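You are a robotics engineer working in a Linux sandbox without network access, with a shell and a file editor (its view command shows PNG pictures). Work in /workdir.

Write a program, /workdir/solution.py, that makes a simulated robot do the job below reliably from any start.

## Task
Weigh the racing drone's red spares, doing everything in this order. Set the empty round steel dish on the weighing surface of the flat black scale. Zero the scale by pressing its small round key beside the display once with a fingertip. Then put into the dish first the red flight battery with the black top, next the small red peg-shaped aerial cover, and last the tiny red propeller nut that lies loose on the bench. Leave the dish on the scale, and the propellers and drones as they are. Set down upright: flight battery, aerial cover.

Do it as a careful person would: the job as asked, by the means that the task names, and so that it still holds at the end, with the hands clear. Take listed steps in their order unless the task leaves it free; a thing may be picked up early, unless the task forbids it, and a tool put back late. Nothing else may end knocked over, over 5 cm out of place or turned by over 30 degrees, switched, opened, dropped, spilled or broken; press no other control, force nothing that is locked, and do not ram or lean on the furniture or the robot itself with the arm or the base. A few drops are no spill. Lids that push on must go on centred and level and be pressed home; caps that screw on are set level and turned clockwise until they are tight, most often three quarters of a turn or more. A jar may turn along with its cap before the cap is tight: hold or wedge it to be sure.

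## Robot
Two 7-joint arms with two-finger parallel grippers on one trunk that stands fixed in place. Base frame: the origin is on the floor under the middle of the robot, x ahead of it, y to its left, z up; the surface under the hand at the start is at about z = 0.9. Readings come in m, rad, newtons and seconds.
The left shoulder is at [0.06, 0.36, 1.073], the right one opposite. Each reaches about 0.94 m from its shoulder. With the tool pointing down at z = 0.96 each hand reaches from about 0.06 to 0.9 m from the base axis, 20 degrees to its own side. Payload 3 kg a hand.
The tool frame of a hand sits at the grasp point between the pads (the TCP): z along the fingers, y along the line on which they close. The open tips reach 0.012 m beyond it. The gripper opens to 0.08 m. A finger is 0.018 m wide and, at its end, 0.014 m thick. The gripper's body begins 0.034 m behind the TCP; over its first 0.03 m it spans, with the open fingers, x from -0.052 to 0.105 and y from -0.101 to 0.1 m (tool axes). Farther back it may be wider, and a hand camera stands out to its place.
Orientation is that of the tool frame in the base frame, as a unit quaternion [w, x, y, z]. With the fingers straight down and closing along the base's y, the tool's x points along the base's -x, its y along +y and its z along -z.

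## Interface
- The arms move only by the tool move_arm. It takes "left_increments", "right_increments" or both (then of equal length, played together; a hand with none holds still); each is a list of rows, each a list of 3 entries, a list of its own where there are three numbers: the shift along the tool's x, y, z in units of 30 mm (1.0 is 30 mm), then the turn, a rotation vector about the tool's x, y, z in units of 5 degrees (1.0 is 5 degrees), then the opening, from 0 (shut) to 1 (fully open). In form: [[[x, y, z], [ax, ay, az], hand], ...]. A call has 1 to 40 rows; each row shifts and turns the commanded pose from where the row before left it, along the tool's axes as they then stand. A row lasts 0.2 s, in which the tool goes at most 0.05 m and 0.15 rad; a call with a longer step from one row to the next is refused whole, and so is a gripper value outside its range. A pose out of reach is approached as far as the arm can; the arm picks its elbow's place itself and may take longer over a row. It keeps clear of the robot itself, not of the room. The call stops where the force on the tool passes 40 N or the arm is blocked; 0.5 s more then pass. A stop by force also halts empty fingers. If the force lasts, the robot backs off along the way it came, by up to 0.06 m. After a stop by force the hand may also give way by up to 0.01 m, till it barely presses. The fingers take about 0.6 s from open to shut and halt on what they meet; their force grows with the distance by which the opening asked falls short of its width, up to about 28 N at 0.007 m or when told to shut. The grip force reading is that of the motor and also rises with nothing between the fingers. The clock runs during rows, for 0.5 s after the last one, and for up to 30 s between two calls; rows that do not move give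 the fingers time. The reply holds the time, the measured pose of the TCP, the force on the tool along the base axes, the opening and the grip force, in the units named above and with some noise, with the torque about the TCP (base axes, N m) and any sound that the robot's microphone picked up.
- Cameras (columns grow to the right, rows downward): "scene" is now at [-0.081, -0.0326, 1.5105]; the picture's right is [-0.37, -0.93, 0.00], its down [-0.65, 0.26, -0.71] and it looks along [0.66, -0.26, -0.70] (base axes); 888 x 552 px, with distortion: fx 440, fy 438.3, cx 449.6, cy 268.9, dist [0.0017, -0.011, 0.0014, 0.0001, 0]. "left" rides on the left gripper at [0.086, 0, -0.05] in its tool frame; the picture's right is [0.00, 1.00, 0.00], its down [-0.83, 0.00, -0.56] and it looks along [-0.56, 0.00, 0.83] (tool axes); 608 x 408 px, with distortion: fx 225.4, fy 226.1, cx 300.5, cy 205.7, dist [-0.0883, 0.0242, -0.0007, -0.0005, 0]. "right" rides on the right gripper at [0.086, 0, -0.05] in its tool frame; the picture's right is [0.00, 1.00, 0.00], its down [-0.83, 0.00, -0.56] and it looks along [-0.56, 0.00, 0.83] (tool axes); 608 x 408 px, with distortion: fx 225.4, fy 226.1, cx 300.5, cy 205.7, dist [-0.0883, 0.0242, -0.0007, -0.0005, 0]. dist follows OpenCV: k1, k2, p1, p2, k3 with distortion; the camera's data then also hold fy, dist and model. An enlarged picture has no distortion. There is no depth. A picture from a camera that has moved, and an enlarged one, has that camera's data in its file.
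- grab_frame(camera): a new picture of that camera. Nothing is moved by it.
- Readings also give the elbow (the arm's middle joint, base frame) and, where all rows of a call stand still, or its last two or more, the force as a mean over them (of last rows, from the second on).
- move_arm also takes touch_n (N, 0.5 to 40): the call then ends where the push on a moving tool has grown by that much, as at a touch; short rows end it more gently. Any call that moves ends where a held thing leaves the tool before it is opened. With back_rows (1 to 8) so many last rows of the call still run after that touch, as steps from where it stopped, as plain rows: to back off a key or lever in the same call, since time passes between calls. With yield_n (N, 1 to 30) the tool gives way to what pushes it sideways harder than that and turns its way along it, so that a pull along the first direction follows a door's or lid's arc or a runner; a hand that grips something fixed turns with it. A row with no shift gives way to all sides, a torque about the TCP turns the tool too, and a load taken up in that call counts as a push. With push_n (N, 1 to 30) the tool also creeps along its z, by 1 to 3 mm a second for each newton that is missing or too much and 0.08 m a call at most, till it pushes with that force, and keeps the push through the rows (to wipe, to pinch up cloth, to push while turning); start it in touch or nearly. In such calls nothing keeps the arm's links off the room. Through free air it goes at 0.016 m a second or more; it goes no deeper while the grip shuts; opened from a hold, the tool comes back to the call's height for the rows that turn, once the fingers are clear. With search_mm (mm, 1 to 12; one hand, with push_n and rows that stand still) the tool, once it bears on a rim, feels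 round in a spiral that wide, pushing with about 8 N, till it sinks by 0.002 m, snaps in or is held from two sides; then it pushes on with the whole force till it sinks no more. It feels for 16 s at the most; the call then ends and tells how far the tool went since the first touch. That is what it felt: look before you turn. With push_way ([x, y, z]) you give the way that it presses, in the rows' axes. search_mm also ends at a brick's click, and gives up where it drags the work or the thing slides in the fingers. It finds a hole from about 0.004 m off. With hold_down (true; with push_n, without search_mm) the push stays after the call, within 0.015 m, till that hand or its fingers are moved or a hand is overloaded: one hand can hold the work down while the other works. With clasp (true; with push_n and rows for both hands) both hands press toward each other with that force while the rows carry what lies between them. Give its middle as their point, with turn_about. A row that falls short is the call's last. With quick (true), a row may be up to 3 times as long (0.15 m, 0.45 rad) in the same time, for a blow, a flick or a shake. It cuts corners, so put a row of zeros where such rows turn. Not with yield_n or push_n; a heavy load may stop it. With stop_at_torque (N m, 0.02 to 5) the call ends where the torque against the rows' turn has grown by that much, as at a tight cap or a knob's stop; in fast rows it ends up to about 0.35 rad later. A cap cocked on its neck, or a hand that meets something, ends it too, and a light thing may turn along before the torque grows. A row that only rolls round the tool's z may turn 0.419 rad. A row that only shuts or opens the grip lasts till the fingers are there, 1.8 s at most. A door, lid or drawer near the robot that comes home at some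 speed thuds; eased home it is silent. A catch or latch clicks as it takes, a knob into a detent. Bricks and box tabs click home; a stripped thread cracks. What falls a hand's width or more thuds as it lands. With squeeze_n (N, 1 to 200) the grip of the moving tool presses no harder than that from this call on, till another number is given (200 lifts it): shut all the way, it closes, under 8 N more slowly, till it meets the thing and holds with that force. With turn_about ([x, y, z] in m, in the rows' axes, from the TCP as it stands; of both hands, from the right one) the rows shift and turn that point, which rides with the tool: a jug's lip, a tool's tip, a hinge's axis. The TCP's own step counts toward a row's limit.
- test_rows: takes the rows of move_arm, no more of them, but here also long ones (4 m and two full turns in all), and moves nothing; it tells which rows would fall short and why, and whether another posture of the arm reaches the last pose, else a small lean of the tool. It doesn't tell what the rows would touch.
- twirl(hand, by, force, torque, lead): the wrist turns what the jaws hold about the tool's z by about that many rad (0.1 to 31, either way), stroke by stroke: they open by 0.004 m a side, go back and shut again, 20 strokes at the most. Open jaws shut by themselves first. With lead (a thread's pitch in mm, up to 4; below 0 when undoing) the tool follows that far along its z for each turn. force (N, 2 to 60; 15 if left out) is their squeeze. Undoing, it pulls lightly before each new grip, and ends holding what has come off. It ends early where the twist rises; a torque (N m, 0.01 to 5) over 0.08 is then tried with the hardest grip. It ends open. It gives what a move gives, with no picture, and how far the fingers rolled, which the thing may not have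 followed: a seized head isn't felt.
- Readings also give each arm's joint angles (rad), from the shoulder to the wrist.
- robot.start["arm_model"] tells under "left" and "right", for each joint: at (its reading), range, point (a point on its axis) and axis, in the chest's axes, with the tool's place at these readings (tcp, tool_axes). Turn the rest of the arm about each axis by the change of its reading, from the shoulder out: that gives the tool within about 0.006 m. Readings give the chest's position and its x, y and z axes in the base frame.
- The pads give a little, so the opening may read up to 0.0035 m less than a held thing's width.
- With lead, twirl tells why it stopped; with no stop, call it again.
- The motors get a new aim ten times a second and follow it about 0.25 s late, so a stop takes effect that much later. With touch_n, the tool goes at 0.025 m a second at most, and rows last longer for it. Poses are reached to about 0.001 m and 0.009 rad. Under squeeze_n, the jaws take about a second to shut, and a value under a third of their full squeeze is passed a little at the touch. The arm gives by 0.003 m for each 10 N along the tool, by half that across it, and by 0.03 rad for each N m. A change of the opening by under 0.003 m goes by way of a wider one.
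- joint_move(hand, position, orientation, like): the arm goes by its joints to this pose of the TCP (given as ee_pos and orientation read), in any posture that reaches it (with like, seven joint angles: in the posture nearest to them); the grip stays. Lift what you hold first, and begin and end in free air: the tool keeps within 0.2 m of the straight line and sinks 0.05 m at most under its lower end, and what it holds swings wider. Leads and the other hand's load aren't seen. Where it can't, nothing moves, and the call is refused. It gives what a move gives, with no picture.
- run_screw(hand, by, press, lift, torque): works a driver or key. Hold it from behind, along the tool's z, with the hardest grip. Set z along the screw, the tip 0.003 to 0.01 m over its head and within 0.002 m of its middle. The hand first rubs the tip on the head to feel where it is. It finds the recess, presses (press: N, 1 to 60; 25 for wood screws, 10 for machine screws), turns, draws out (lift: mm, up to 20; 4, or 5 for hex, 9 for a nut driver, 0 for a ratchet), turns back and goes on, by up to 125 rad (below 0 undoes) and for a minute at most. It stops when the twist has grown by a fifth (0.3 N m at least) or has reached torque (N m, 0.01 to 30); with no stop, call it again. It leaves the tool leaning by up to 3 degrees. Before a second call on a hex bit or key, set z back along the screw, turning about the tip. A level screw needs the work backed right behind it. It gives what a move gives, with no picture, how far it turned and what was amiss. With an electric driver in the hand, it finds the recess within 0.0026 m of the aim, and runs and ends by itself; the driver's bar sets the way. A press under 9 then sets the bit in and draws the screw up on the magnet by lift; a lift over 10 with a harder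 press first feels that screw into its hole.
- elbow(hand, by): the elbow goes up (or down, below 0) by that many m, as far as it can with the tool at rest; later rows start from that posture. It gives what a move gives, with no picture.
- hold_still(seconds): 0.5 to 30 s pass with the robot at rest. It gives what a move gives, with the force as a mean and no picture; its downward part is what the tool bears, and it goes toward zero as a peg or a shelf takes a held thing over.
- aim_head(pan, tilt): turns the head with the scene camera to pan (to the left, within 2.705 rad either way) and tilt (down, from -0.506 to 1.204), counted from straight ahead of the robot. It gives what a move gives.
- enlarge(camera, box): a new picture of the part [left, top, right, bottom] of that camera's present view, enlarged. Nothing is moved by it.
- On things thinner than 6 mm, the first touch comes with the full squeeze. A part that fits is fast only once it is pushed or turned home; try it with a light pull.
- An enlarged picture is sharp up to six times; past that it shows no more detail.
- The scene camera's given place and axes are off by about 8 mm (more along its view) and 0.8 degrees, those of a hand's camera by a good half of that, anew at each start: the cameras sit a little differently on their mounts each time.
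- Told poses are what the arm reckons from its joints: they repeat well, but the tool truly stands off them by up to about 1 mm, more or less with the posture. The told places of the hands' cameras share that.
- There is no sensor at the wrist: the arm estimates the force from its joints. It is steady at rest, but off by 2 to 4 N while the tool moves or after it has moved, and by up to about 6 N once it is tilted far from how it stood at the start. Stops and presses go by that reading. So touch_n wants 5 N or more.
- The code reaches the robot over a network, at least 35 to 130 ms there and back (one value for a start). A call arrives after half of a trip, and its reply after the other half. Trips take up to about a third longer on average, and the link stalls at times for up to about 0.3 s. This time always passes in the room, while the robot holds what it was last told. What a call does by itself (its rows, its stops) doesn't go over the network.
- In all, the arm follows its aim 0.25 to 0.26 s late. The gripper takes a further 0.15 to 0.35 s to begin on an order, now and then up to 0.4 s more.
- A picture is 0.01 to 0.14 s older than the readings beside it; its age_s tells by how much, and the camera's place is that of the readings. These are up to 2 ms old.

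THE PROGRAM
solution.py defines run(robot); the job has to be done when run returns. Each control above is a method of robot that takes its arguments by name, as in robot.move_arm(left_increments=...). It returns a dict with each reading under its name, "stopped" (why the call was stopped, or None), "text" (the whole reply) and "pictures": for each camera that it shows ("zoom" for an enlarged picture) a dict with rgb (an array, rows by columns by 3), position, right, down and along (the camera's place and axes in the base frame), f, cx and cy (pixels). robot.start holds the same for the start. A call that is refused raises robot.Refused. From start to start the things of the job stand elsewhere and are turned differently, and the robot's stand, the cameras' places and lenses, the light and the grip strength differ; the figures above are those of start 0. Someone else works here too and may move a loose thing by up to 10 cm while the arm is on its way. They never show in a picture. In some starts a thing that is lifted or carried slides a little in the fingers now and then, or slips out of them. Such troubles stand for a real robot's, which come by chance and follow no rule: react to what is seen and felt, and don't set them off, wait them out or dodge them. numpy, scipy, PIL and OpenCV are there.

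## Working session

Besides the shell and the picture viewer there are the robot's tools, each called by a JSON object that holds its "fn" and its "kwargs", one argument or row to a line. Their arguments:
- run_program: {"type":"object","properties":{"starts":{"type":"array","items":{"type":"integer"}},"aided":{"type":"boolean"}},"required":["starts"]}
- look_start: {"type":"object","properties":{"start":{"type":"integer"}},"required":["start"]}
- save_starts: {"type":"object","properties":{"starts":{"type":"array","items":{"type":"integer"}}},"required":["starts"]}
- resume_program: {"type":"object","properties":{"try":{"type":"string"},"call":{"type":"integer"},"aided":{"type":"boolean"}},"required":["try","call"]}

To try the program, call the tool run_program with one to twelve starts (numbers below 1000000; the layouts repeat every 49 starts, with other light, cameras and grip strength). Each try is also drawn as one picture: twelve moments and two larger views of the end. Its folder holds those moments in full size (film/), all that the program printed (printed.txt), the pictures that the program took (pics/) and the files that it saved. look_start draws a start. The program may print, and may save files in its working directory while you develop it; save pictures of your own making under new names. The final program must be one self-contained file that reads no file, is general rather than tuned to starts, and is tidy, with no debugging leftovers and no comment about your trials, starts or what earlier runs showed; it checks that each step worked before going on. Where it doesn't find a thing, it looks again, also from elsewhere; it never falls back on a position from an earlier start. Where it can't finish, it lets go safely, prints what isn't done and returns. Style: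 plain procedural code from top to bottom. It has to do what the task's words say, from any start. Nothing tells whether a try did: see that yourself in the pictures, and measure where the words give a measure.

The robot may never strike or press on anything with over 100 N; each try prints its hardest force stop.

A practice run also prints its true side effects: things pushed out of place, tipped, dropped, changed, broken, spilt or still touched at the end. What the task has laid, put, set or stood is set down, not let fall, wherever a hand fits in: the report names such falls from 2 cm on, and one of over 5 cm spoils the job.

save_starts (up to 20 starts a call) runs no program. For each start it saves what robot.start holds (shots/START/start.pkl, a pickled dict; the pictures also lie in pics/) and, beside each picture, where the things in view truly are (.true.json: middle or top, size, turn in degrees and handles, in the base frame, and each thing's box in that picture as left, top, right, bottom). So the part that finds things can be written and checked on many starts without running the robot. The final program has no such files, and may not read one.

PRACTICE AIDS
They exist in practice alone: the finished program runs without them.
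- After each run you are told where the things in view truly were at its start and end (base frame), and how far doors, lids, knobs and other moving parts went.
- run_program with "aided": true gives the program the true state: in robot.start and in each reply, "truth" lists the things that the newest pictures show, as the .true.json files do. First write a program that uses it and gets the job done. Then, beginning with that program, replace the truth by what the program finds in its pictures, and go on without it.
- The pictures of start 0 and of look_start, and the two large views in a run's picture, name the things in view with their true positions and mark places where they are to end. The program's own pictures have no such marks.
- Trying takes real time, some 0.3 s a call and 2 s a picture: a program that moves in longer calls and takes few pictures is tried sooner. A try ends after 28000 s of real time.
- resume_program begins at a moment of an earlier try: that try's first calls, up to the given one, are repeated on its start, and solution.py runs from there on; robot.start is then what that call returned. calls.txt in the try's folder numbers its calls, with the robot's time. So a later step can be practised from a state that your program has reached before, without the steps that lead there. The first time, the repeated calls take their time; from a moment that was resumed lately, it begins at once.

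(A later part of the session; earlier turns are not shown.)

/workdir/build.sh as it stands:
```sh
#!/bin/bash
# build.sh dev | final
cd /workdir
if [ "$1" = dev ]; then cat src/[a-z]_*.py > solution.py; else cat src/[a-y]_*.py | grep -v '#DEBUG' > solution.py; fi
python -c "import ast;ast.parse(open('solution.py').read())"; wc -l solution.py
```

```bash
cd /workdir && ./build.sh dev && wc -l src/* solution.py && cat src/a_head.py src/b_pictures.py
```

```text
1422 solution.py
   133 src/a_head.py
   334 src/b_pictures.py
   315 src/c_plan.py
   290 src/d_move.py
   273 src/e_job.py
    77 src/z_dev.py
  1422 solution.py
  2844 total
"""Weigh the racing drone's red spares.

The hands first fly over the bench to calibrate the cameras, map the clutter and find the
things. Every grasp and set-down is then chosen for its clearance in that map, corrected by a
close look, and checked by the finger gap and by another look.
"""
import itertools

import cv2
import numpy as np
from scipy import ndimage
from scipy.optimize import least_squares
from scipy.spatial.transform import Rotation

UP = np.array([0.0, 0.0, 1.0])
BENCH = 0.9
SIDE = {'left': 1, 'right': -1}

# Shapes of the things, each in a frame at the middle of its foot with z up.
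HEIGHT = {'scale': 0.018, 'dish': 0.042, 'battery': 0.074, 'cover': 0.029, 'nut': 0.007}
RADIUS = {'scale': 0.095, 'dish': 0.074, 'battery': 0.025, 'cover': 0.0125, 'nut': 0.006}
DISH_FLOOR = (0.0615, 0.014)                # radius and height
PAN = np.array([-0.018, 0.0, 0.018])        # middle of the weighing surface
KEY = np.array([0.074, 0.049, 0.021])       # top of the zero key
DISPLAY = np.array([0.074, 0.0, 0.018])     # middle of the display
ZERO_WRITING = 0.036                        # "0 g" is shorter than this on it, a weight is longer

# The grid over the bench in which the clutter is mapped.
CELL = 0.004
CORNER = np.array([0.14, -0.62, BENCH])
CELLS = np.array([240, 300, 90])

# Directions, spread evenly over the sphere, from which the things' outlines are tabulated.
SIGHTS = np.array([(np.sqrt(1 - z * z) * np.cos(2.39996 * k), np.sqrt(1 - z * z) * np.sin(2.39996 * k), z)
                   for k, z in enumerate(np.linspace(-1, 1, 400))])

rng = np.random.default_rng(0)
state = {}      # the robot, its last readings and the maps
mounts = {}     # camera -> shift and turn of the camera on its mount
gains = {}      # camera -> white balance
things = {}     # name -> (position, axes) where it was last seen
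arms = {}       # hand -> commanded opening, elbow swivel and load


# ---------------------------------------------------------------- geometry

def unit(v):
    return v / np.maximum(np.linalg.norm(v, axis=-1, keepdims=True), 1e-9)


def dot(a, b):
    return (a * b).sum(-1, keepdims=True)


def norm(v):
    return np.linalg.norm(v, axis=-1)


def ramp(x, zero, one):
    return np.clip((x - zero) / (one - zero), 0, 1)


def apply(axes, v):
    return (axes @ np.asarray(v)[..., None])[..., 0]


def turn(order, *degrees):
    """Rotation matrices from Euler angles, which may be arrays."""
    angles = np.stack(np.broadcast_arrays(*degrees), -1).astype(float)
    return Rotation.from_euler(order, angles, degrees=True).as_matrix()


def spin(yaw):
    return turn('ZX', yaw, 0)


def tool_axes(yaw, lean=0, bank=0):
    """Fingers down, turned by yaw, banked along the closing line and leant about it."""
    return turn('ZXY', yaw, bank, lean) @ np.diag([-1.0, 1.0, -1.0])


def lattice(*ticks):
    return np.stack(np.meshgrid(*ticks, indexing='ij'), -1).reshape(-1, len(ticks))


def block(*excess):
    """Signed distance to a box or cylinder, from the excess over each of its bounds."""
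    excess = np.stack(excess)
    return np.sqrt((np.maximum(excess, 0) ** 2).sum(0)) + np.minimum(excess.max(0), 0)


def solid(name, points):
    """Signed distance to a thing from points in its own frame."""
    x, y, z = np.moveaxis(points, -1, 0)
    r, level = np.hypot(x, y), np.maximum(-z, z - HEIGHT[name])
    if name == 'scale':
        return block(block(abs(x) - 0.08, abs(y) - 0.059) - 0.015, level)
    if name == 'battery':
        return block(abs(x) - 0.0172, abs(y) - 0.0155, level + 0.002) - 0.002
    if name == 'dish':
        wall = 0.94 * (r - RADIUS[name]) + 0.34 * (HEIGHT[name] - z)
        return np.minimum(block(abs(wall + 0.001) - 0.0015, level),
                          block(wall, np.maximum(-z, z - DISH_FLOOR[1])))
    shaft, flange = (0.008, 0.003) if name == 'cover' else (0.0042, 0.002)
    return np.minimum(block(r - shaft, level), block(r - RADIUS[name], np.maximum(-z, z - flange)))


def distance_to(name, points):
    position, axes = things[name]
    return solid(name, (points - position) @ axes)


def point_of(name, local):
    position, axes = things[name]
    return position + apply(axes, local)


def middle(name):
    return point_of(name, UP * HEIGHT[name] / 2)


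def ground(name, points):
    """The points, lowered onto what would bear that thing there: bench, scale or dish."""
    points = points * [1, 1, 0] + UP * BENCH
    if name != 'scale':
        points[..., 2] += HEIGHT['scale'] * (distance_to('scale', points + UP * 0.01) < 0)
    if name not in ('scale', 'dish'):
        floor = point_of('dish', UP * DISH_FLOOR[1])
        inside = norm((points - floor)[..., :2]) < DISH_FLOOR[0]
        points[..., 2] = np.where(inside, floor[2], points[..., 2])
    return points


# ---------------------------------------------------------------- pictures

def make_view(camera, picture):
    """An undistorted picture with its camera's data and a mask of the usable pixels."""
    lens = np.array([[picture['f'], 0, picture['cx']],
                     [0, picture.get('fy', picture['f']), picture['cy']], [0, 0, 1.0]])
    distortion = np.array(picture.get('dist', np.zeros(5)), float)
    rgb = cv2.undistort(np.asarray(picture['rgb'], np.uint8), lens, distortion)
    view = {'camera': camera, 'lens': lens, 'rgb': rgb, 'seen': np.ones(rgb.shape[:2], np.uint8),
            'enough': 0.6, 'position': np.array(picture['position'], float),
            'axes': np.column_stack([picture['right'], picture['down'], picture['along']])}
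    correct_mount(view)
    return view


def correct_mount(view):
    error = mounts[view['camera']]
    view['eye'] = view['position'] + view['axes'] @ error[:3]
    view['matrix'] = view['lens'] @ (view['axes'] @ Rotation.from_rotvec(error[3:]).as_matrix()).T


def project(view, points):
    pixel = (points - view['eye']) @ view['matrix'].T
    return pixel[..., :2] / np.maximum(pixel[..., 2:], 1e-3)


def pixels(view, points):
    """Rows and columns of points in a view, and which of them it shows."""
    pixel = project(view, points).round().astype(int)
    height, width = view['seen'].shape
    row, column = pixel[..., 1].clip(0, height - 1), pixel[..., 0].clip(0, width - 1)
    return row, column, (row == pixel[..., 1]) & (column == pixel[..., 0]) & (view['seen'][row, column] > 0)


def mask_fingers(view, position, axes, gap):
    for side in (-1, 1):
        corners = np.array([(x, side * (gap / 2 + y), z)
                            for z, wide, thick in ((0.013, 0.011, 0.017), (-0.034, 0.015, 0.045))
                            for x in (-wide, wide) for y in (-0.002, thick)])
        outline = cv2.convexHull(project(view, position + corners @ axes.T).astype(np.int32))
        cv2.fillConvexPoly(view['seen'], outline, 0)


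def mask_load(name, view):
    """A copy of a view without the things that stand on this one; less of it then has to show."""
    view = dict(view, seen=view['seen'].copy())
    for other, (foot, _) in things.items():
        if foot[2] > things[name][0][2] + 0.01 and norm(foot - things[name][0]) < RADIUS[name]:
            corners = project(view, point_of(other, 1.1 * hull(other))).astype(np.int32)
            cv2.fillConvexPoly(view['seen'], cv2.convexHull(corners), 0)
            view['enough'] = 0.15
    return view


def calibrate(views):
    """Find how the cameras sit on their mounts: rays to the same feature have to meet."""
    sift, features = cv2.SIFT_create(contrastThreshold=0.015, enable_precise_upscale=True), []
    for view in views:
        grey = 255 * (cv2.cvtColor(view['rgb'], cv2.COLOR_RGB2GRAY) / 255) ** 0.7
        keys, codes = sift.detectAndCompute(grey.astype(np.uint8), view['seen'])
        features.append(([(*key.pt, 1) for key in keys], np.sqrt(codes / codes.sum(1, keepdims=True))))
    pairs, spots = [], []
    for i, j in itertools.combinations(range(len(views)), 2):
        if norm(views[i]['eye'] - views[j]['eye']) > 0.02:
            for best, second in cv2.BFMatcher().knnMatch(features[i][1], features[j][1], k=2):
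                if best.distance < 0.75 * second.distance:
                    pairs.append((i, j))
                    spots.append((features[i][0][best.queryIdx], features[j][0][best.trainIdx]))
    pairs, spots = np.array(pairs), np.array(spots)

    def misses(errors):
        mounts.update(zip(mounts, errors.reshape(3, 6)))
        for view in views:
            correct_mount(view)
        rays = unit(apply(np.linalg.inv([view['matrix'] for view in views])[pairs], spots))
        base = np.diff(np.array([view['eye'] for view in views])[pairs], axis=1)
        skew = dot(np.cross(rays[:, 0], rays[:, 1]), base[:, 0])[:, 0]
        return np.r_[225 * skew / norm(norm(np.cross(base, rays))), errors / 0.02]

    errors = np.zeros(18)
    for limit in (10, 1.5, 0.8):
        good = abs(misses(errors)[:len(pairs)]) < limit
        pairs, spots = pairs[good], spots[good]
        errors = least_squares(misses, errors, loss='soft_l1', f_scale=0.3, x_scale=0.005).x
    misses(errors)


def white_balance(views):
    """Channel gains that give the bench, which fills most of these views, its beige."""
    points = lattice(np.arange(0.35, 0.85, 0.01), np.arange(-0.3, 0.3, 0.01), [BENCH])
    colours = []
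    for view in views:
        row, column, shown = pixels(view, points)
        colours.append(view['rgb'][row, column][shown] + 0.5)
    colours = np.vstack(colours)
    colours = colours[(colours[:, 1] > 105) & (colours[:, 1] < 215)]
    return np.median((colours[:, 1:2] + [14, 0, -21]) / colours, 0).astype(np.float32)


RED, DARK, PALE, GREEN, GLOSSY, STEEL, EDGE, BARE, NOT_RED, PLAIN = range(10)


def classify(view):
    """Give each pixel its share in the classes above."""
    view['colour'] = cv2.GaussianBlur(view['rgb'].astype(np.float32), (0, 0), 0.7) * gains[view['camera']]
    r, g, b = cv2.split(view['colour'])
    tinge = g - (r + b) / 2
    red = ramp((r - 1.5 * g + 0.5 * b) / (r + 25), 0.1, 0.38)
    bare = (ramp((r - b) / np.minimum(0.2 * g + 3, 17), 0.75, 1.25) * ramp(r - b, 60, 50)
            * ramp(abs(tinge - 3), 11, 7) * ramp(g, 32, 45) * (1 - red))
    steel = (1 - bare) * (1 - red)
    dark = steel * ramp(g, 110, 60)
    green = ramp(tinge, 3, 8) * ramp(g - r, 0, 5) * ramp(g - r, 40, 30) * ramp(g, 60, 90)
    light = cv2.GaussianBlur(np.log(g + 30), (0, 0), 0.6)
    edge = cv2.magnitude(cv2.Sobel(light, -1, 1, 0), cv2.Sobel(light, -1, 0, 1))
    edge = cv2.GaussianBlur(ramp(edge, 0.1, 0.5), (0, 0), 1.5)
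    view['classes'] = (255 * cv2.merge([
        red, dark, (1 - red) * ramp(g, 60, 100), green, (steel * (1 - green) + dark) / 2, steel * (1 - 0.6 * edge),
        edge, bare, 1 - red, (1 - red) * (1 - 0.7 * steel * ramp(g, 80, 45))])).astype(np.uint8)


# ---------------------------------------------------------------- the map of the clutter

def stereo_points(first, second):
    """Points on whatever is not bare bench, from two views side by side."""
    base = second['eye'] - first['eye']
    right, focal = unit(base), 300
    down = unit(np.cross(first['matrix'][2], right))
    level = np.array([[focal, 0, 500], [0, focal, 270], [0, 0, 1]]) @ [right, down, np.cross(right, down)]
    pair = [cv2.warpPerspective((255 * ramp(view['colour'], 0, 255) ** 0.6).astype(np.uint8),
                                level @ np.linalg.inv(view['matrix']), (900, 540)) for view in (first, second)]
    matcher = cv2.StereoSGBM_create(0, 96, 5, 300, 2400, 1, uniquenessRatio=12, speckleWindowSize=60,
                                    speckleRange=1, mode=cv2.STEREO_SGBM_MODE_HH)
    shift = matcher.compute(*pair) / 16
    row, column = np.nonzero(shift > 15)
    depth = focal * norm(base) / shift[row, column]
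    points = first['eye'] + depth[:, None] * np.c_[column, row, np.ones(len(row))] @ np.linalg.inv(level).T
    for view in (first, second):
        row, column, shown = pixels(view, points)
        points = points[shown & (ndimage.maximum_filter(view['classes'][..., BARE], 3)[row, column] < 128)]
    return points


def cells_of(points):
    index = ((points - CORNER) / CELL).round().astype(int).clip(0, CELLS - 1)
    return index[..., 0], index[..., 1], index[..., 2]


def seen_through(views, points):
    """In how many of the views bare bench shows at these points."""
    count = np.zeros(len(points), int)
    for view in views:
        row, column, shown = pixels(view, points)
        count += shown & (ndimage.minimum_filter(view['classes'][..., BARE], 3)[row, column] > 128)
    return count


def map_heights(views):
    """The height of the clutter over each cell of the bench, and where the bench is bare."""
    hits, votes = np.zeros(CELLS, np.uint8), np.zeros(CELLS, np.uint8)
    for first, second in zip(views[::2], views[1::2]):
        points = stereo_points(first, second)
        hit = np.zeros(CELLS, np.uint8)
        hit[cells_of(points[((points > CORNER) & (points < CORNER + CELL * CELLS)).all(1)])] = 1
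        hits += hit
        votes += ndimage.maximum_filter(hit, (1, 1, 3))
    cells = np.argwhere((votes >= 2) & (2 * hits > ndimage.maximum_filter(hits, (1, 1, 5))))
    cells = cells[seen_through(views, CORNER + CELL * cells) < 3]
    full = np.zeros(CELLS, np.float32)
    full[tuple(cells.T)] = 1
    cells = cells[ndimage.uniform_filter(full, 5)[tuple(cells.T)] * 125 > 6.5]
    state['heights'] = np.zeros(CELLS[:2])
    np.maximum.at(state['heights'], (cells[:, 0], cells[:, 1]), CELL * cells[:, 2])
    state['bare'] = seen_through(views, bench_cells().reshape(-1, 3)).reshape(CELLS[:2]) >= 3


def bench_cells():
    return CORNER + CELL * lattice(range(CELLS[0]), range(CELLS[1]), [0]).reshape(*CELLS[:2], 3)


def map_clutter():
    """Take the things of the job out of the map, and tabulate the distance to what is left."""
    heights, bare = state['heights'], state['bare']
    for name, (position, _) in things.items():
        if name == 'scale':
            under = distance_to(name, bench_cells()) < 0.008
        else:
            under = norm(bench_cells() - position) < RADIUS[name] + (0.005 if name == 'cover' else 0.012)
        low = under & (heights < min(HEIGHT[name] + 0.035, 0.082))
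        heights[low], bare[low] = 0, True
        patches = ndimage.label(heights, np.ones((3, 3)))[0]
        heights[~np.isin(patches, patches[~under])] = 0     # what is higher stays only if it reaches in from outside
    low = heights < 0.06                                    # lone spikes on low clutter are noise
    heights[low] = np.minimum(heights, ndimage.percentile_filter(heights, 75, 5).clip(CELL))[low]
    unseen = ndimage.distance_transform_edt(~bare & (heights == 0), CELL) > 0.014
    unseen[:np.argmax(bare.mean(1) > 0.6) + 15] = False     # the free space before the bench's front edge
    heights[unseen] = 0.3                                   # what could not be measured counts as tall
    filled = (CELL * np.arange(CELLS[2]) <= heights[..., None]) & (heights[..., None] > 0)
    state['room'] = ndimage.distance_transform_edt(~filled, CELL).astype(np.float32)


# ---------------------------------------------------------------- finding the things

def outline(name, eyes, rays):
    """Cast rays from each eye (in the thing's frame) at a thing.

    Gives the points where they hit it or just pass it, and the class that a picture should show
    there; rays that pass far off come last, with the class -1.
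    """
    margin = {'scale': 0.008, 'dish': 0.008, 'battery': 0.005}.get(name, 0.0035)
    centre = UP * HEIGHT[name] / 2
    reach = np.hypot(RADIUS[name] * (1.25 if name == 'scale' else 1), centre[2]) + margin
    sight = unit(centre - eyes)[:, None]
    across = unit(np.cross(sight, [0.31, 0.53, 0.79]))
    k = np.random.default_rng(0).permutation(rays)[:, None]
    points = centre + reach * np.sqrt(k / rays) * (np.cos(2.39996 * k) * across
                                                   + np.sin(2.39996 * k) * np.cross(sight, across))
    way = unit(points - eyes[:, None])
    points = points - reach * way
    nearest, miss = points.copy(), np.ones(points.shape[:2])
    for _ in range(32):
        distance = solid(name, points)
        closer = distance < miss
        nearest[closer], miss[closer] = points[closer], distance[closer]
        points += way * (np.maximum(distance, reach / 25) * (distance > 1e-4))[..., None]
    x, y, z = np.moveaxis(nearest, -1, 0)
    paint, backdrop = RED, NOT_RED
    if name == 'scale':
        paint, backdrop = np.where((abs(x - DISPLAY[0]) < 0.0125) & (abs(y) < 0.03), GREEN, GLOSSY), BARE
    elif name == 'dish':
        ring = (z > HEIGHT[name] - 0.002) | (np.hypot(np.hypot(x, y) - DISH_FLOOR[0], z - DISH_FLOOR[1]) < 0.0015)
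        paint, backdrop = np.where(ring, EDGE, STEEL), BARE
    elif name == 'battery':
        label = (abs(y) > 0.016) & (abs(x) < 0.0155)
        black = (abs(z - 0.0355) > 0.033) | (label & (abs(z - 0.039) > 0.023))
        paint, backdrop = np.where(black, DARK, np.where(label, PALE, RED)), PLAIN
    paint = np.where(miss <= 1e-4, paint, np.where(miss < margin, backdrop, -1))
    order = np.argsort(paint < 0, axis=1, kind='stable')[:, :(paint >= 0).sum(1).max()]
    return np.take_along_axis(nearest, order[..., None], 1), np.take_along_axis(paint, order, 1)


def agreement(view, positions, axes, points, paint):
    """How well one view shows an outline in each of these poses: 0 to 1, or -1 out of sight."""
    row, column, shown = pixels(view, positions[:, None] + points @ axes.transpose(0, 2, 1))
    value = view['classes'][row, column, paint]
    score, weights, around = 0, 1e-6, 1
    for kind in np.flatnonzero(np.bincount(paint.ravel() + 1)[1:]):
        used = shown & (paint == kind)
        area = used.sum(1)
        share = (value * used).sum(1) / np.maximum(255 * area, 1)
        if kind >= BARE:
            around = 0.7 + 0.3 * share if kind == BARE else share ** 2
        else:
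            weight = (paint == kind).sum(1) * {RED: 3, EDGE: 8, GREEN: 10}.get(kind, 1)
            score, weights = score + weight * np.log(0.05 + 0.95 * share), weights + weight
    in_sight = (shown & (paint >= 0)).sum(1) > view['enough'] * (paint >= 0).sum(1)
    return np.where(in_sight, np.exp(score / weights) * around, -1)


def consensus(scores):
    """The mean over the better views, since others may be blocked; two at least, if there are two."""
    scores = -np.sort(-np.array(scores), 0)
    needed = np.maximum(np.ceil((scores >= 0).sum(0) * 0.6), min(2, len(scores)))
    return (scores.clip(0) * (np.arange(len(scores))[:, None] < needed)).sum(0) / needed


def resting_poses(name):
    """The ways a thing can rest: its axes, and the height of its middle over the ground."""
    yaws = {'scale': range(0, 360, 15), 'battery': range(0, 180, 20)}.get(name, [0])
    poses = [(spin(yaw), HEIGHT[name] / 2) for yaw in yaws]
    lying = {'battery': [(90, 0, 0.019), (90, 90, 0.019)], 'cover': [(100, 0, 0.01)]}.get(name, [])
    return poses + [(turn('ZYZ', yaw, tip, roll), height)
                    for tip, roll, height in lying for yaw in range(0, 360, 30)]


def refine(name, views, position, axes, spread, normal=UP):
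    """Slide and turn a pose in the plane with that normal till it fits best: score, position, axes."""
    centre = UP * HEIGHT[name] / 2
    pivot = position + axes @ centre
    views = [view for view in views if pixels(view, pivot)[2]] or views
    swing = 0.1 if name == 'scale' else 0.25 * (name == 'battery' or axes[:, 2] @ normal < 0.9)
    for shrink in (1, 0.7, 0.45, 0.3, 0.15):
        angles = np.unique(np.linspace(-swing, swing, 5)) * shrink
        turned = Rotation.from_rotvec(angles[:, None] * normal).as_matrix() @ axes
        which = np.arange(150) % len(turned)
        pivots = pivot + np.cross(rng.normal(size=(150, 3)), normal) * spread * shrink
        pivots[:len(turned)] = pivot
        scores = []
        for view in views:
            points, paint = outline(name, (view['eye'] - pivot) @ turned + centre, 500 + 3000 // len(views))
            scores.append(agreement(view, pivots - turned[which] @ centre, turned[which], points[which], paint[which]))
        score = consensus(scores)
        pivot, axes = pivots[score.argmax()], turned[which[score.argmax()]]
    return score.max(), pivot - axes @ centre, axes


def locate(name, views, near, reach):
    """The best fit of a thing within reach of a point: its score, position and axes."""
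    step = min(RADIUS[name] / 3, 0.012 if name == 'scale' else 0.006)
    ticks = np.arange(-reach, reach, step)
    spots = ground(name, near + lattice(ticks, ticks, [0]))
    kind, hints, looks = {'scale': GLOSSY, 'dish': STEEL}.get(name, RED), 0, 0
    for view in views:
        row, column, shown = pixels(view, spots + UP * min(HEIGHT[name] / 2, 0.025))
        hint = (shown & (view['classes'][row, column, kind] > 80)).reshape(len(ticks), -1)
        hints = hints + ndimage.maximum_filter(hint, 9 if name == 'battery' else 3).ravel() * shown
        looks = looks + shown
    clutter = ndimage.minimum_filter(state['heights'], 5)[cells_of(spots)[:2]]
    spots = spots[(hints >= 0.41 * looks) & (clutter < HEIGHT[name] + 0.02)]
    if not len(spots):
        return 0, None, None
    views = sorted(views, key=lambda view: -pixels(view, spots)[2].mean())
    rests = resting_poses(name)
    axes = np.repeat([rest[0] for rest in rests], len(spots), 0)
    positions = np.vstack([spots + UP * rest[1] for rest in rests]) - axes @ (UP * HEIGHT[name] / 2)
    points, paint = state['outlines'][name]
    for count, used in ((100, views[:4]), (400, views)):
        score = []
        for part in np.array_split(np.arange(len(axes)), len(axes) // 1500 + 1):
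            sides = [(apply(axes[part].transpose(0, 2, 1), view['eye'] - positions[part]) @ SIGHTS.T).argmax(1)
                     for view in used]
            score.append(consensus([agreement(view, positions[part], axes[part], points[k, :count], paint[k, :count])
                                    for view, k in zip(used, sides)]))
        best = np.argsort(-np.concatenate(score))[:800]
        positions, axes = positions[best], axes[best]
    fits = []
    while len(positions) and len(fits) < 3:
        fits.append(refine(name, views, positions[0], axes[0], step))
        other = (norm(positions - positions[0]) > RADIUS[name]) | (abs(axes[:, 2] - axes[0, 2]).max(1) > 0.5)
        positions, axes = positions[other], axes[other]
    state['fits'] = fits  #DEBUG
    return max(fits, key=lambda fit: fit[0])
```

```bash
cd /workdir && cat src/c_plan.py
```

```text
# ---------------------------------------------------------------- the shape of the arms

def beads(start, end, radius, count):
    return [(*point, radius) for point in np.linspace(start, end, count)]


# The right arm's links (length, offset, twist) and joint ranges; the left arm is its mirror image.
LINKS = [(0, 0, 0), (0, 0, -90), (0, 0.316, 90), (0.0825, 0, 90), (-0.0825, 0.384, -90), (0, 0, 90), (0.088, 0, 90)]
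RANGES = np.array([[-2.8, -1.67, -2.8, 0.15, -2.8, -0.52, -3.6], [2.8, 1.67, 2.8, 2.9, 2.8, 3.0, 2.03]])

# Spheres (x, y, z, radius) that fill the links, by the number of the link's frame; 7 is the tool's.
BULK = {
    1: beads((0, -0.08, 0), (0, -0.19, 0), 0.062, 4),
    2: beads((0, 0, -0.1), (0, 0, -0.06), 0.06, 2) + beads((0.0825, 0.02, 0), (0.0825, 0.06, 0), 0.058, 2)
    + [(0.04, 0.03, -0.035, 0.06)],
    3: beads((0, 0, 0.02), (0, 0, 0.06), 0.058, 2) + beads((-0.0825, 0.06, 0), (-0.0825, 0.1, 0), 0.058, 2)
    + [(-0.04, 0.035, 0.03, 0.06)],
    4: beads((0, 0, -0.25), (0, 0, -0.2), 0.057, 3) + beads((0, 0.025, -0.16), (0, 0.06, -0.1), 0.048, 3)
    + beads((0, 0.08, -0.07), (0, 0.08, 0), 0.048, 3) + [(0, 0.04, 0, 0.052)],
    5: [(0, 0, -0.005, 0.052), (0.045, 0, 0, 0.05)] + beads((0.088, 0.035, 0), (0.088, -0.02, 0), 0.047, 3),
    6: [(0, 0, 0.07, 0.047), (0.035, 0.035, 0.08, 0.028), (0.05, 0.05, 0.083, 0.022)],
    7: beads((0, -0.085, -0.052), (0, 0.085, -0.052), 0.021, 12) + beads((0, -0.08, -0.085), (0, 0.08, -0.085), 0.025, 8)
    + [(0.093, 0, -0.066, 0.022)] + beads((0.04, 0, -0.091), (0.07, 0, -0.079), 0.008, 3)
    + [(-0.047, y, z, 0.006) for y in (-0.012, 0.012) for z in (-0.053, -0.08)],
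}
FINGER = np.array([(x, y, z) for x in (-0.008, 0.008) for z, inner, outer in (
    (0.011, 0.001, 0.014), (-0.004, 0.001, 0.016), (-0.012, 0.001, 0.024), (-0.021, 0.008, 0.033), (-0.03, 0.008, 0.04))
    for y in (inner, (inner + outer) / 2, outer)])
COMFORT = np.array([0.025] * 6 + [0.014, 0.006])    # room wanted by the links, the hand and the fingers
HAND_CAMERA = np.array([0.086, 0.0, -0.05])


def shoulder(hand):
    return np.array([0.06, 0.36 * SIDE[hand], 1.073])


def frames(hand, joints):
    """Position and axes of each link, and last of the tool, at these joint angles."""
    mirror = np.diag([1.0, -SIDE[hand], 1.0])
    angles = np.degrees(joints) * [1, 1, 1, -1, 1, -1, 1] + [0, 0, 0, 0, 0, 180, 45]
    position, axes, chain = shoulder(hand), mirror, []
    for k, (length, offset, twist) in enumerate(LINKS):
        position = position + length * axes[..., 0]
        axes = axes @ turn('XZ', twist, angles[..., k])
        position = position + offset * axes[..., 2]
        chain.append((position, axes))
    return chain + [(position + 0.207 * axes[..., 2], axes @ spin(135) @ mirror)]


def posture(hand, position, axes, swivel):
    """Joint angles for a stance (a tool pose, and the elbow's swing inward in degrees), and if it has any."""
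    def angle(start, end, about):
        return np.arctan2(dot(np.cross(start, end), about), dot(start, end))

    mirror = np.array([1.0, -SIDE[hand], 1.0])
    along, closing = axes[..., 2] * mirror, axes[..., 1] * mirror * mirror[1]
    upper, lower = np.hypot(0.316, 0.0825), np.hypot(0.384, 0.0825)
    flange = (position - shoulder(hand)) * mirror - 0.207 * along
    aside = unit(np.cross(flange, along))
    swivel = np.radians(swivel)[..., None]
    roll = 0 * swivel
    for k in range(14):     # bisect for where the wrist sits around the tool's axis
        knuckle = np.cos(roll) * np.cross(along, aside) + np.sin(roll) * aside
        wrist = flange - 0.088 * knuckle
        span, out = norm(wrist)[..., None], unit(wrist)
        inward = unit(np.cross(UP, out))
        bulge = np.cos(swivel) * np.cross(out, inward) + np.sin(swivel) * inward
        rise, fall = (np.arccos(np.clip((a * a + span * span - b * b) / (2 * a * span), -1, 1)) + np.arcsin(0.0825 / a)
                      for a, b in ((upper, lower), (lower, upper)))
        forearm = np.cos(fall) * out - np.sin(fall) * bulge
        miss = dot(forearm, np.cross(knuckle, along))
        roll = roll + np.sign(miss) * 0.7 / 2 ** k
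    arm = np.cos(rise) * out + np.sin(rise) * bulge
    elbow_axis, wrist_axis = np.cross(bulge, out), unit(np.cross(forearm, along))
    joints = np.concatenate([
        np.arctan2(arm[..., 1:2], arm[..., :1]), np.arccos(arm[..., 2:]),
        angle(unit(np.cross(UP, arm)), elbow_axis, arm), rise + fall,
        angle(elbow_axis, wrist_axis, forearm), angle(forearm, along, wrist_axis),
        (angle(wrist_axis, closing, along) + 3.927) % (2 * np.pi) - 3.927], -1)
    back = joints[..., :3] * [1, -1, 1] - np.pi * np.sign(joints[..., :3]) * [1, 0, 1]
    joints[..., :3] = np.where(abs(joints[..., 2:3]) > 2.4, back, joints[..., :3])
    return joints, ((abs(miss) < 1e-3) & (dot(forearm, knuckle) > 0.15) & (span < upper + lower - 0.0005)
                    & (joints > RANGES[0]) & (joints < RANGES[1])).all(-1)


def stance_at(hand, joints):
    chain = frames(hand, joints)
    elbow, wrist = (link[0] - shoulder(hand) for link in chain[3:5])
    leftward = unit(np.cross(UP, wrist))
    swivel = np.arctan2(dot(elbow, leftward), dot(elbow, np.cross(unit(wrist), leftward)))[..., 0]
    return (*chain[-1], -SIDE[hand] * np.degrees(swivel))


def stretched(joints):
    return joints[..., 3] < 1.25


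def raised(hand, stance, height):
    """A stance that much higher: straight up, or where the arm is stretched, about the shoulder and a little back."""
    position, axes, swivel = stance
    height = np.asarray(height)[..., None]
    if not stretched(posture(hand, *stance)[0]):
        return position + UP * height, axes, swivel
    arm = position - shoulder(hand)
    lift = Rotation.from_rotvec(unit(np.cross(arm, UP)) * height / norm(arm[:2])).as_matrix()
    return shoulder(hand) + lift @ arm * (1 - 0.12 * height.clip(-0.15, 0.15)), lift @ axes, swivel


# ---------------------------------------------------------------- choosing grasps and places

def room(points, without=None):
    """Distance from points to the bench, the clutter and all things but one."""
    cells = np.moveaxis((points - CORNER) / CELL, -1, 0)
    free = np.minimum(ndimage.map_coordinates(state['room'], cells, order=1, mode='nearest'), points[..., 2] - BENCH)
    for name in things.keys() - {without}:
        near = abs(points - middle(name)).max(-1) < RADIUS[name] + 0.11
        free[near] = np.minimum(free[near], distance_to(name, points[near]) - 0.004 * (name == 'battery'))
    return free


def placed(position, axes, points):
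    return position[..., None, :] + points @ np.swapaxes(axes, -1, -2)


def clearances(hand, joints, gap, without, floor):
    """The room around each part of the arm, last the fingers, whose tips may come down to the floor."""
    chain, parts = frames(hand, joints), []
    for link, spheres in BULK.items():
        spheres = np.array(spheres)
        parts.append((room(placed(*chain[link], spheres[:, :3]), without) - spheres[:, 3]).min(-1))
    fingers = FINGER + [0, gap / 2, 0]
    points = placed(*chain[7], np.r_[fingers, fingers * [1, -1, 1]])
    points[..., 2] = np.maximum(points[..., 2], floor + 0.007)
    return np.stack(parts + [room(points, without).min(-1) - 0.001], -1)


def ease(hand, joints, gap, without=None, floor=BENCH, wanted=COMFORT):
    """A mark for the arm's clearance in each posture: 1 is as wanted, -0.5 is touching."""
    shares = clearances(hand, joints, gap, without, floor) / wanted
    return np.interp(shares.min(-1), (-9, 0, 0.5, 1), (-18, -0.5, 0.5, 1))


def strain(joints):
    """A cost for postures with the wrist rolled nearly to its stop, or the elbow nearly straight."""
    return 0.2 * ramp(abs(joints[..., 6] - RANGES[:, 6].mean()), 2.3, 2.8) + 0.3 * ramp(joints[..., 3], 0.72, 0.54)


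def hull(name):
    """Points around a thing, in its own frame."""
    ring = RADIUS[name] * spin(np.arange(0, 360, 15))[..., 0]
    return np.vstack([0.35 * ring, 0.7 * ring] + [ring + UP * HEIGHT[name] * level for level in (0, 0.5, 1)])


def upright(name):
    return things[name][1][2, 2] > 0.9


OPENING = {'dish': 0.03, 'battery': 0.054, 'cover': 0.038, 'nut': 0.026}
GRIPPED = {'dish': (0.0015, 0.012), 'battery': (0.029, 0.044), 'cover': (0.011, 0.028), 'nut': (0.003, 0.014)}


def grasp_stances(name, choices):
    """Stances for grasps given as (yaw, lean, bank, swivel, height of the grip, way short of the axis)."""
    position, axes = things[name]
    yaw, lean, bank, swivel, height, short = choices.T
    height = height - 0.0035 * ramp(short, 0.0045, 0.0065)      # fingers that barely reach must grip lower
    points = position + height[:, None] * axes[:, 2]
    if name == 'battery' or not upright(name):
        column, step = (0, 90) if upright(name) else (2, 180)
        skew = (yaw - np.degrees(np.arctan2(axes[1, column], axes[0, column])) + step / 2) % step - step / 2
        yaw = yaw - skew * ((name == 'battery') | (abs(skew) < 30))
    elif name == 'dish':
        side = np.where(bank > 0, 1, -1)
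        points = points - 0.069 * side[:, None] * spin(yaw)[..., 1]
        bank = 17 * side
    tool = tool_axes(yaw, lean, bank)
    points = points + short[:, None] * spin(yaw)[..., 0]
    tips = abs(tool[:, 2]) @ [0.009, OPENING[name] / 2 + 0.012, 0.012]
    points[:, 2] = np.maximum(points[:, 2], ground(name, middle(name))[2] + tips + 0.001)
    return points, tool, swivel


def plan_grasps(hand, name):
    """The best ways for a hand to grasp a thing, no two alike: a list of (merit, stance)."""
    lean, bank, height, short = {
        'dish': ((-15, 25), 1, (0.03, 0.034), (0, 0)),
        'battery': ((-20, 45), 0, (0.055, 0.066), (0, 0)),
        'cover': ((-20, 64), 12, (0.02, 0.026), (0, 0.0065)),
        'nut': ((-26, 26), 0, (0, 0), (-0.022, 0.022))}[name]
    if not upright(name):
        lean, bank, height, short = (-60, 60), 0, (0.66 * HEIGHT[name], 0.72 * HEIGHT[name]), (0, 0)
    low, high = np.array([(-200, 200), lean, (-bank, bank), (-30, 100), height, short]).T
    plain = np.array([0, 0, 0, 0, height[0], 0])
    choices = rng.uniform(low, high, (12000, 6))
    choices[:600] = np.where(rng.random((600, 6)) < [0, 0.4, 0.9 * (name != 'dish'), 1, 0.5, 1], plain, choices[:600])
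    for shrink in (0.06, 0.05, 0.04, 0.03, 0.02, 0.015, 0.01, 0):
        position, axes, swivel = grasp_stances(name, choices)
        joints, reached = posture(hand, position, axes, swivel)
        usable = np.flatnonzero(reached & (stretched(joints) | (swivel == 0)))[:2500]
        choices, position, axes, joints = choices[usable], position[usable], axes[usable], joints[usable]
        if not len(usable):
            return []
        eye = position + apply(axes, HAND_CAMERA) + UP * 0.05
        sight = room(np.linspace(eye, middle(name) + UP * 0.015, 14, axis=1), name).min(1)
        merit = (ease(hand, joints, OPENING[name], name, ground(name, middle(name))[2])
                 - abs(choices - plain) @ [0, 0.004 if upright(name) else 0.001, 0.01, 0.001, 12, 50]
                 - 0.2 * ramp(sight, 0.012, 0) - 0.1 * stretched(joints) - strain(joints)
                 - (name == 'nut') * (choices[:, 1] / 21) ** 2
                 - 0.3 * (not upright(name)) * (abs(axes[..., 1] @ things[name][1][:, 2]) > 0.1)
                 - 0.1 * (name == 'battery') * abs(axes[..., 1] @ things[name][1][:, 1]))
        order = np.argsort(-merit)
        kinds = np.c_[np.arctan2(axes[:, 1, 1], axes[:, 0, 1]) // 0.5, np.round(choices[:, 1] / 10)]
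        best = order[np.sort(np.unique(kinds[order], axis=0, return_index=True)[1])][:50]
        grasps = [(merit[k], (position[k], axes[k], choices[k, 3])) for k in best]
        parents = np.repeat(choices[np.r_[order[:15], best[:15]]], 30, 0)
        noise = rng.normal(size=parents.shape) * (high - low) * shrink * [0.5, 1, 4, 1, 4, 4]
        noise[parents[:, 3] == 0, 3] = 0
        choices = np.r_[choices[best], np.clip(parents + noise, low, high)]
    return grasps


def held_as(name, stance):
    """A thing's pose in the frame of the tool."""
    position, axes = things[name]
    return (position - stance[0]) @ stance[1], stance[1].T @ axes


def plan_place(hand, name, held, grasp, goals):
    """The best of the goals (positions, axes, costs) for a thing held since that grasp: merit and stance.

    The line on which the fingers close keeps its slope.
    """
    level = abs(goals[1][:, 2] @ held[1][1] - grasp[1][2, 1]) < 0.2
    spots, turned, costs = (part[level] if level.any() else part for part in goals)
    axes = turned @ held[1].T
    position = spots - apply(axes, held[0])
    joints, reached = posture(hand, position, axes, np.zeros(len(axes)))
    usable = np.flatnonzero(reached & ~stretched(joints))
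    if not len(usable):
        return -9, None
    merit = ease(hand, joints[usable], OPENING[name] - 0.004, name, ground(name, spots[0])[2]) - costs[usable]
    roll = abs(joints[usable, 6] - posture(hand, *grasp)[0][6])
    merit -= strain(joints[usable]) + 0.04 * roll + 0.03 * roll ** 2
    best = usable[merit.argmax()]
    return merit.max(), (position[best], axes[best], 0.0)


def plan_transfer(name, grasps, goals):
    """Of grasps (merit, hand, stance), the one that best allows one of the goals: merit, hand, stance."""
    best, best_rank = (-9, None, None), -99
    for merit, hand, stance in grasps[:60]:
        if 1.3 * merit + 0.3 < best_rank + 0.03:
            break
        place = plan_place(hand, name, held_as(name, stance), stance, goals)[0]
        rank = min(merit, place) + 0.3 * (merit + place)
        if rank > best_rank and place > -9:
            best, best_rank = (min(merit, place), hand, stance), rank
    return best


def standing(spots, costs, step):
    """Goals for a thing upright on each of the spots, turned every way."""
    yaws = np.arange(0, 360, step)
    return np.repeat(spots, len(yaws), 0), spin(np.tile(yaws, len(spots))), np.repeat(costs, len(yaws))


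def on_scale(name):
    return standing(point_of('scale', PAN)[None], [0.0], 5)


def in_dish(name):
    """Goals on a ring in the dish, well apart from what is there, and so that nothing is carried over the battery."""
    floor, outward = point_of('dish', UP * DISH_FLOOR[1]), spin(np.arange(0, 360, 15))[..., 0]
    spots = floor + {'battery': 0.031, 'cover': 0.036, 'nut': 0.038}[name] * outward
    costs, side = np.zeros(len(spots)), (name != 'battery') * unit(things[name][0] - floor)
    for other in things.keys() - {'scale', 'dish', name}:
        costs += 3 * ramp(distance_to(other, spots + UP * 0.002) - RADIUS[name], 0.012, 0)
        side -= 0.7 * unit(things[other][0] - floor)
    costs += 0.3 * (1 - outward @ unit(side))
    return standing(spots[costs < 1], costs[costs < 1], 10)


def open_spots(name):
    """The widest stretches of bare bench near a thing, and their costs."""
    spots = bench_cells()[::3, ::3].reshape(-1, 3)
    width = ndimage.distance_transform_edt(state['bare'] & (state['heights'] == 0), CELL)[::3, ::3].ravel()
    for other in things.keys() - {name}:
        width = np.minimum(width, distance_to(other, spots + UP * 0.005) - 0.01)
    costs = (ramp(width, 0.07, 0.02) + 0.5 * norm(spots - middle(name))
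             + 3 * (norm(spots - shoulder('right')) - 0.6).clip(0))
    chosen = []
    while len(chosen) < 16:
        apart = [norm(spots - spots[k]) > 0.05 for k in chosen]
        chosen.append(np.where(np.all(apart, 0), costs, 99).argmin())
    return spots[chosen], costs[chosen] - costs.min()


def on_bench(name):
    """Goals on the open bench. A lying thing is stood up there, or else laid crosswise, which makes that easier.

    The hand has no room to turn the cover all the way, but from a tilt it settles on its wide flange.
    """
    spots, turned, costs = standing(*open_spots(name), 15)
    if upright(name):
        return spots, turned, costs
    axes, goals = things[name][1], []
    lying = np.degrees(np.arccos(axes[2, 2]))
    for tilt, cost in ([(18, 0), (24, 0.1), (30, 0.3)] if name == 'cover' else [(0, 0)]) + [(lying, 1.0)]:
        tilted = Rotation.from_rotvec(unit(np.cross(axes[:, 2], UP)) * (lying - tilt), degrees=True).as_matrix() @ axes
        foot = tilted[:, 2] * [-1, -1, 0] * HEIGHT[name] / 2 + UP * RADIUS[name] * np.sin(np.radians(tilt))
        lengthwise = (tilt == lying) * abs(turned[:, 0] @ tilted[:, 2])
        goals.append((spots + turned @ foot, turned @ tilted, costs + cost + 0.6 * lengthwise))
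    return [np.concatenate(part) for part in zip(*goals)]
```

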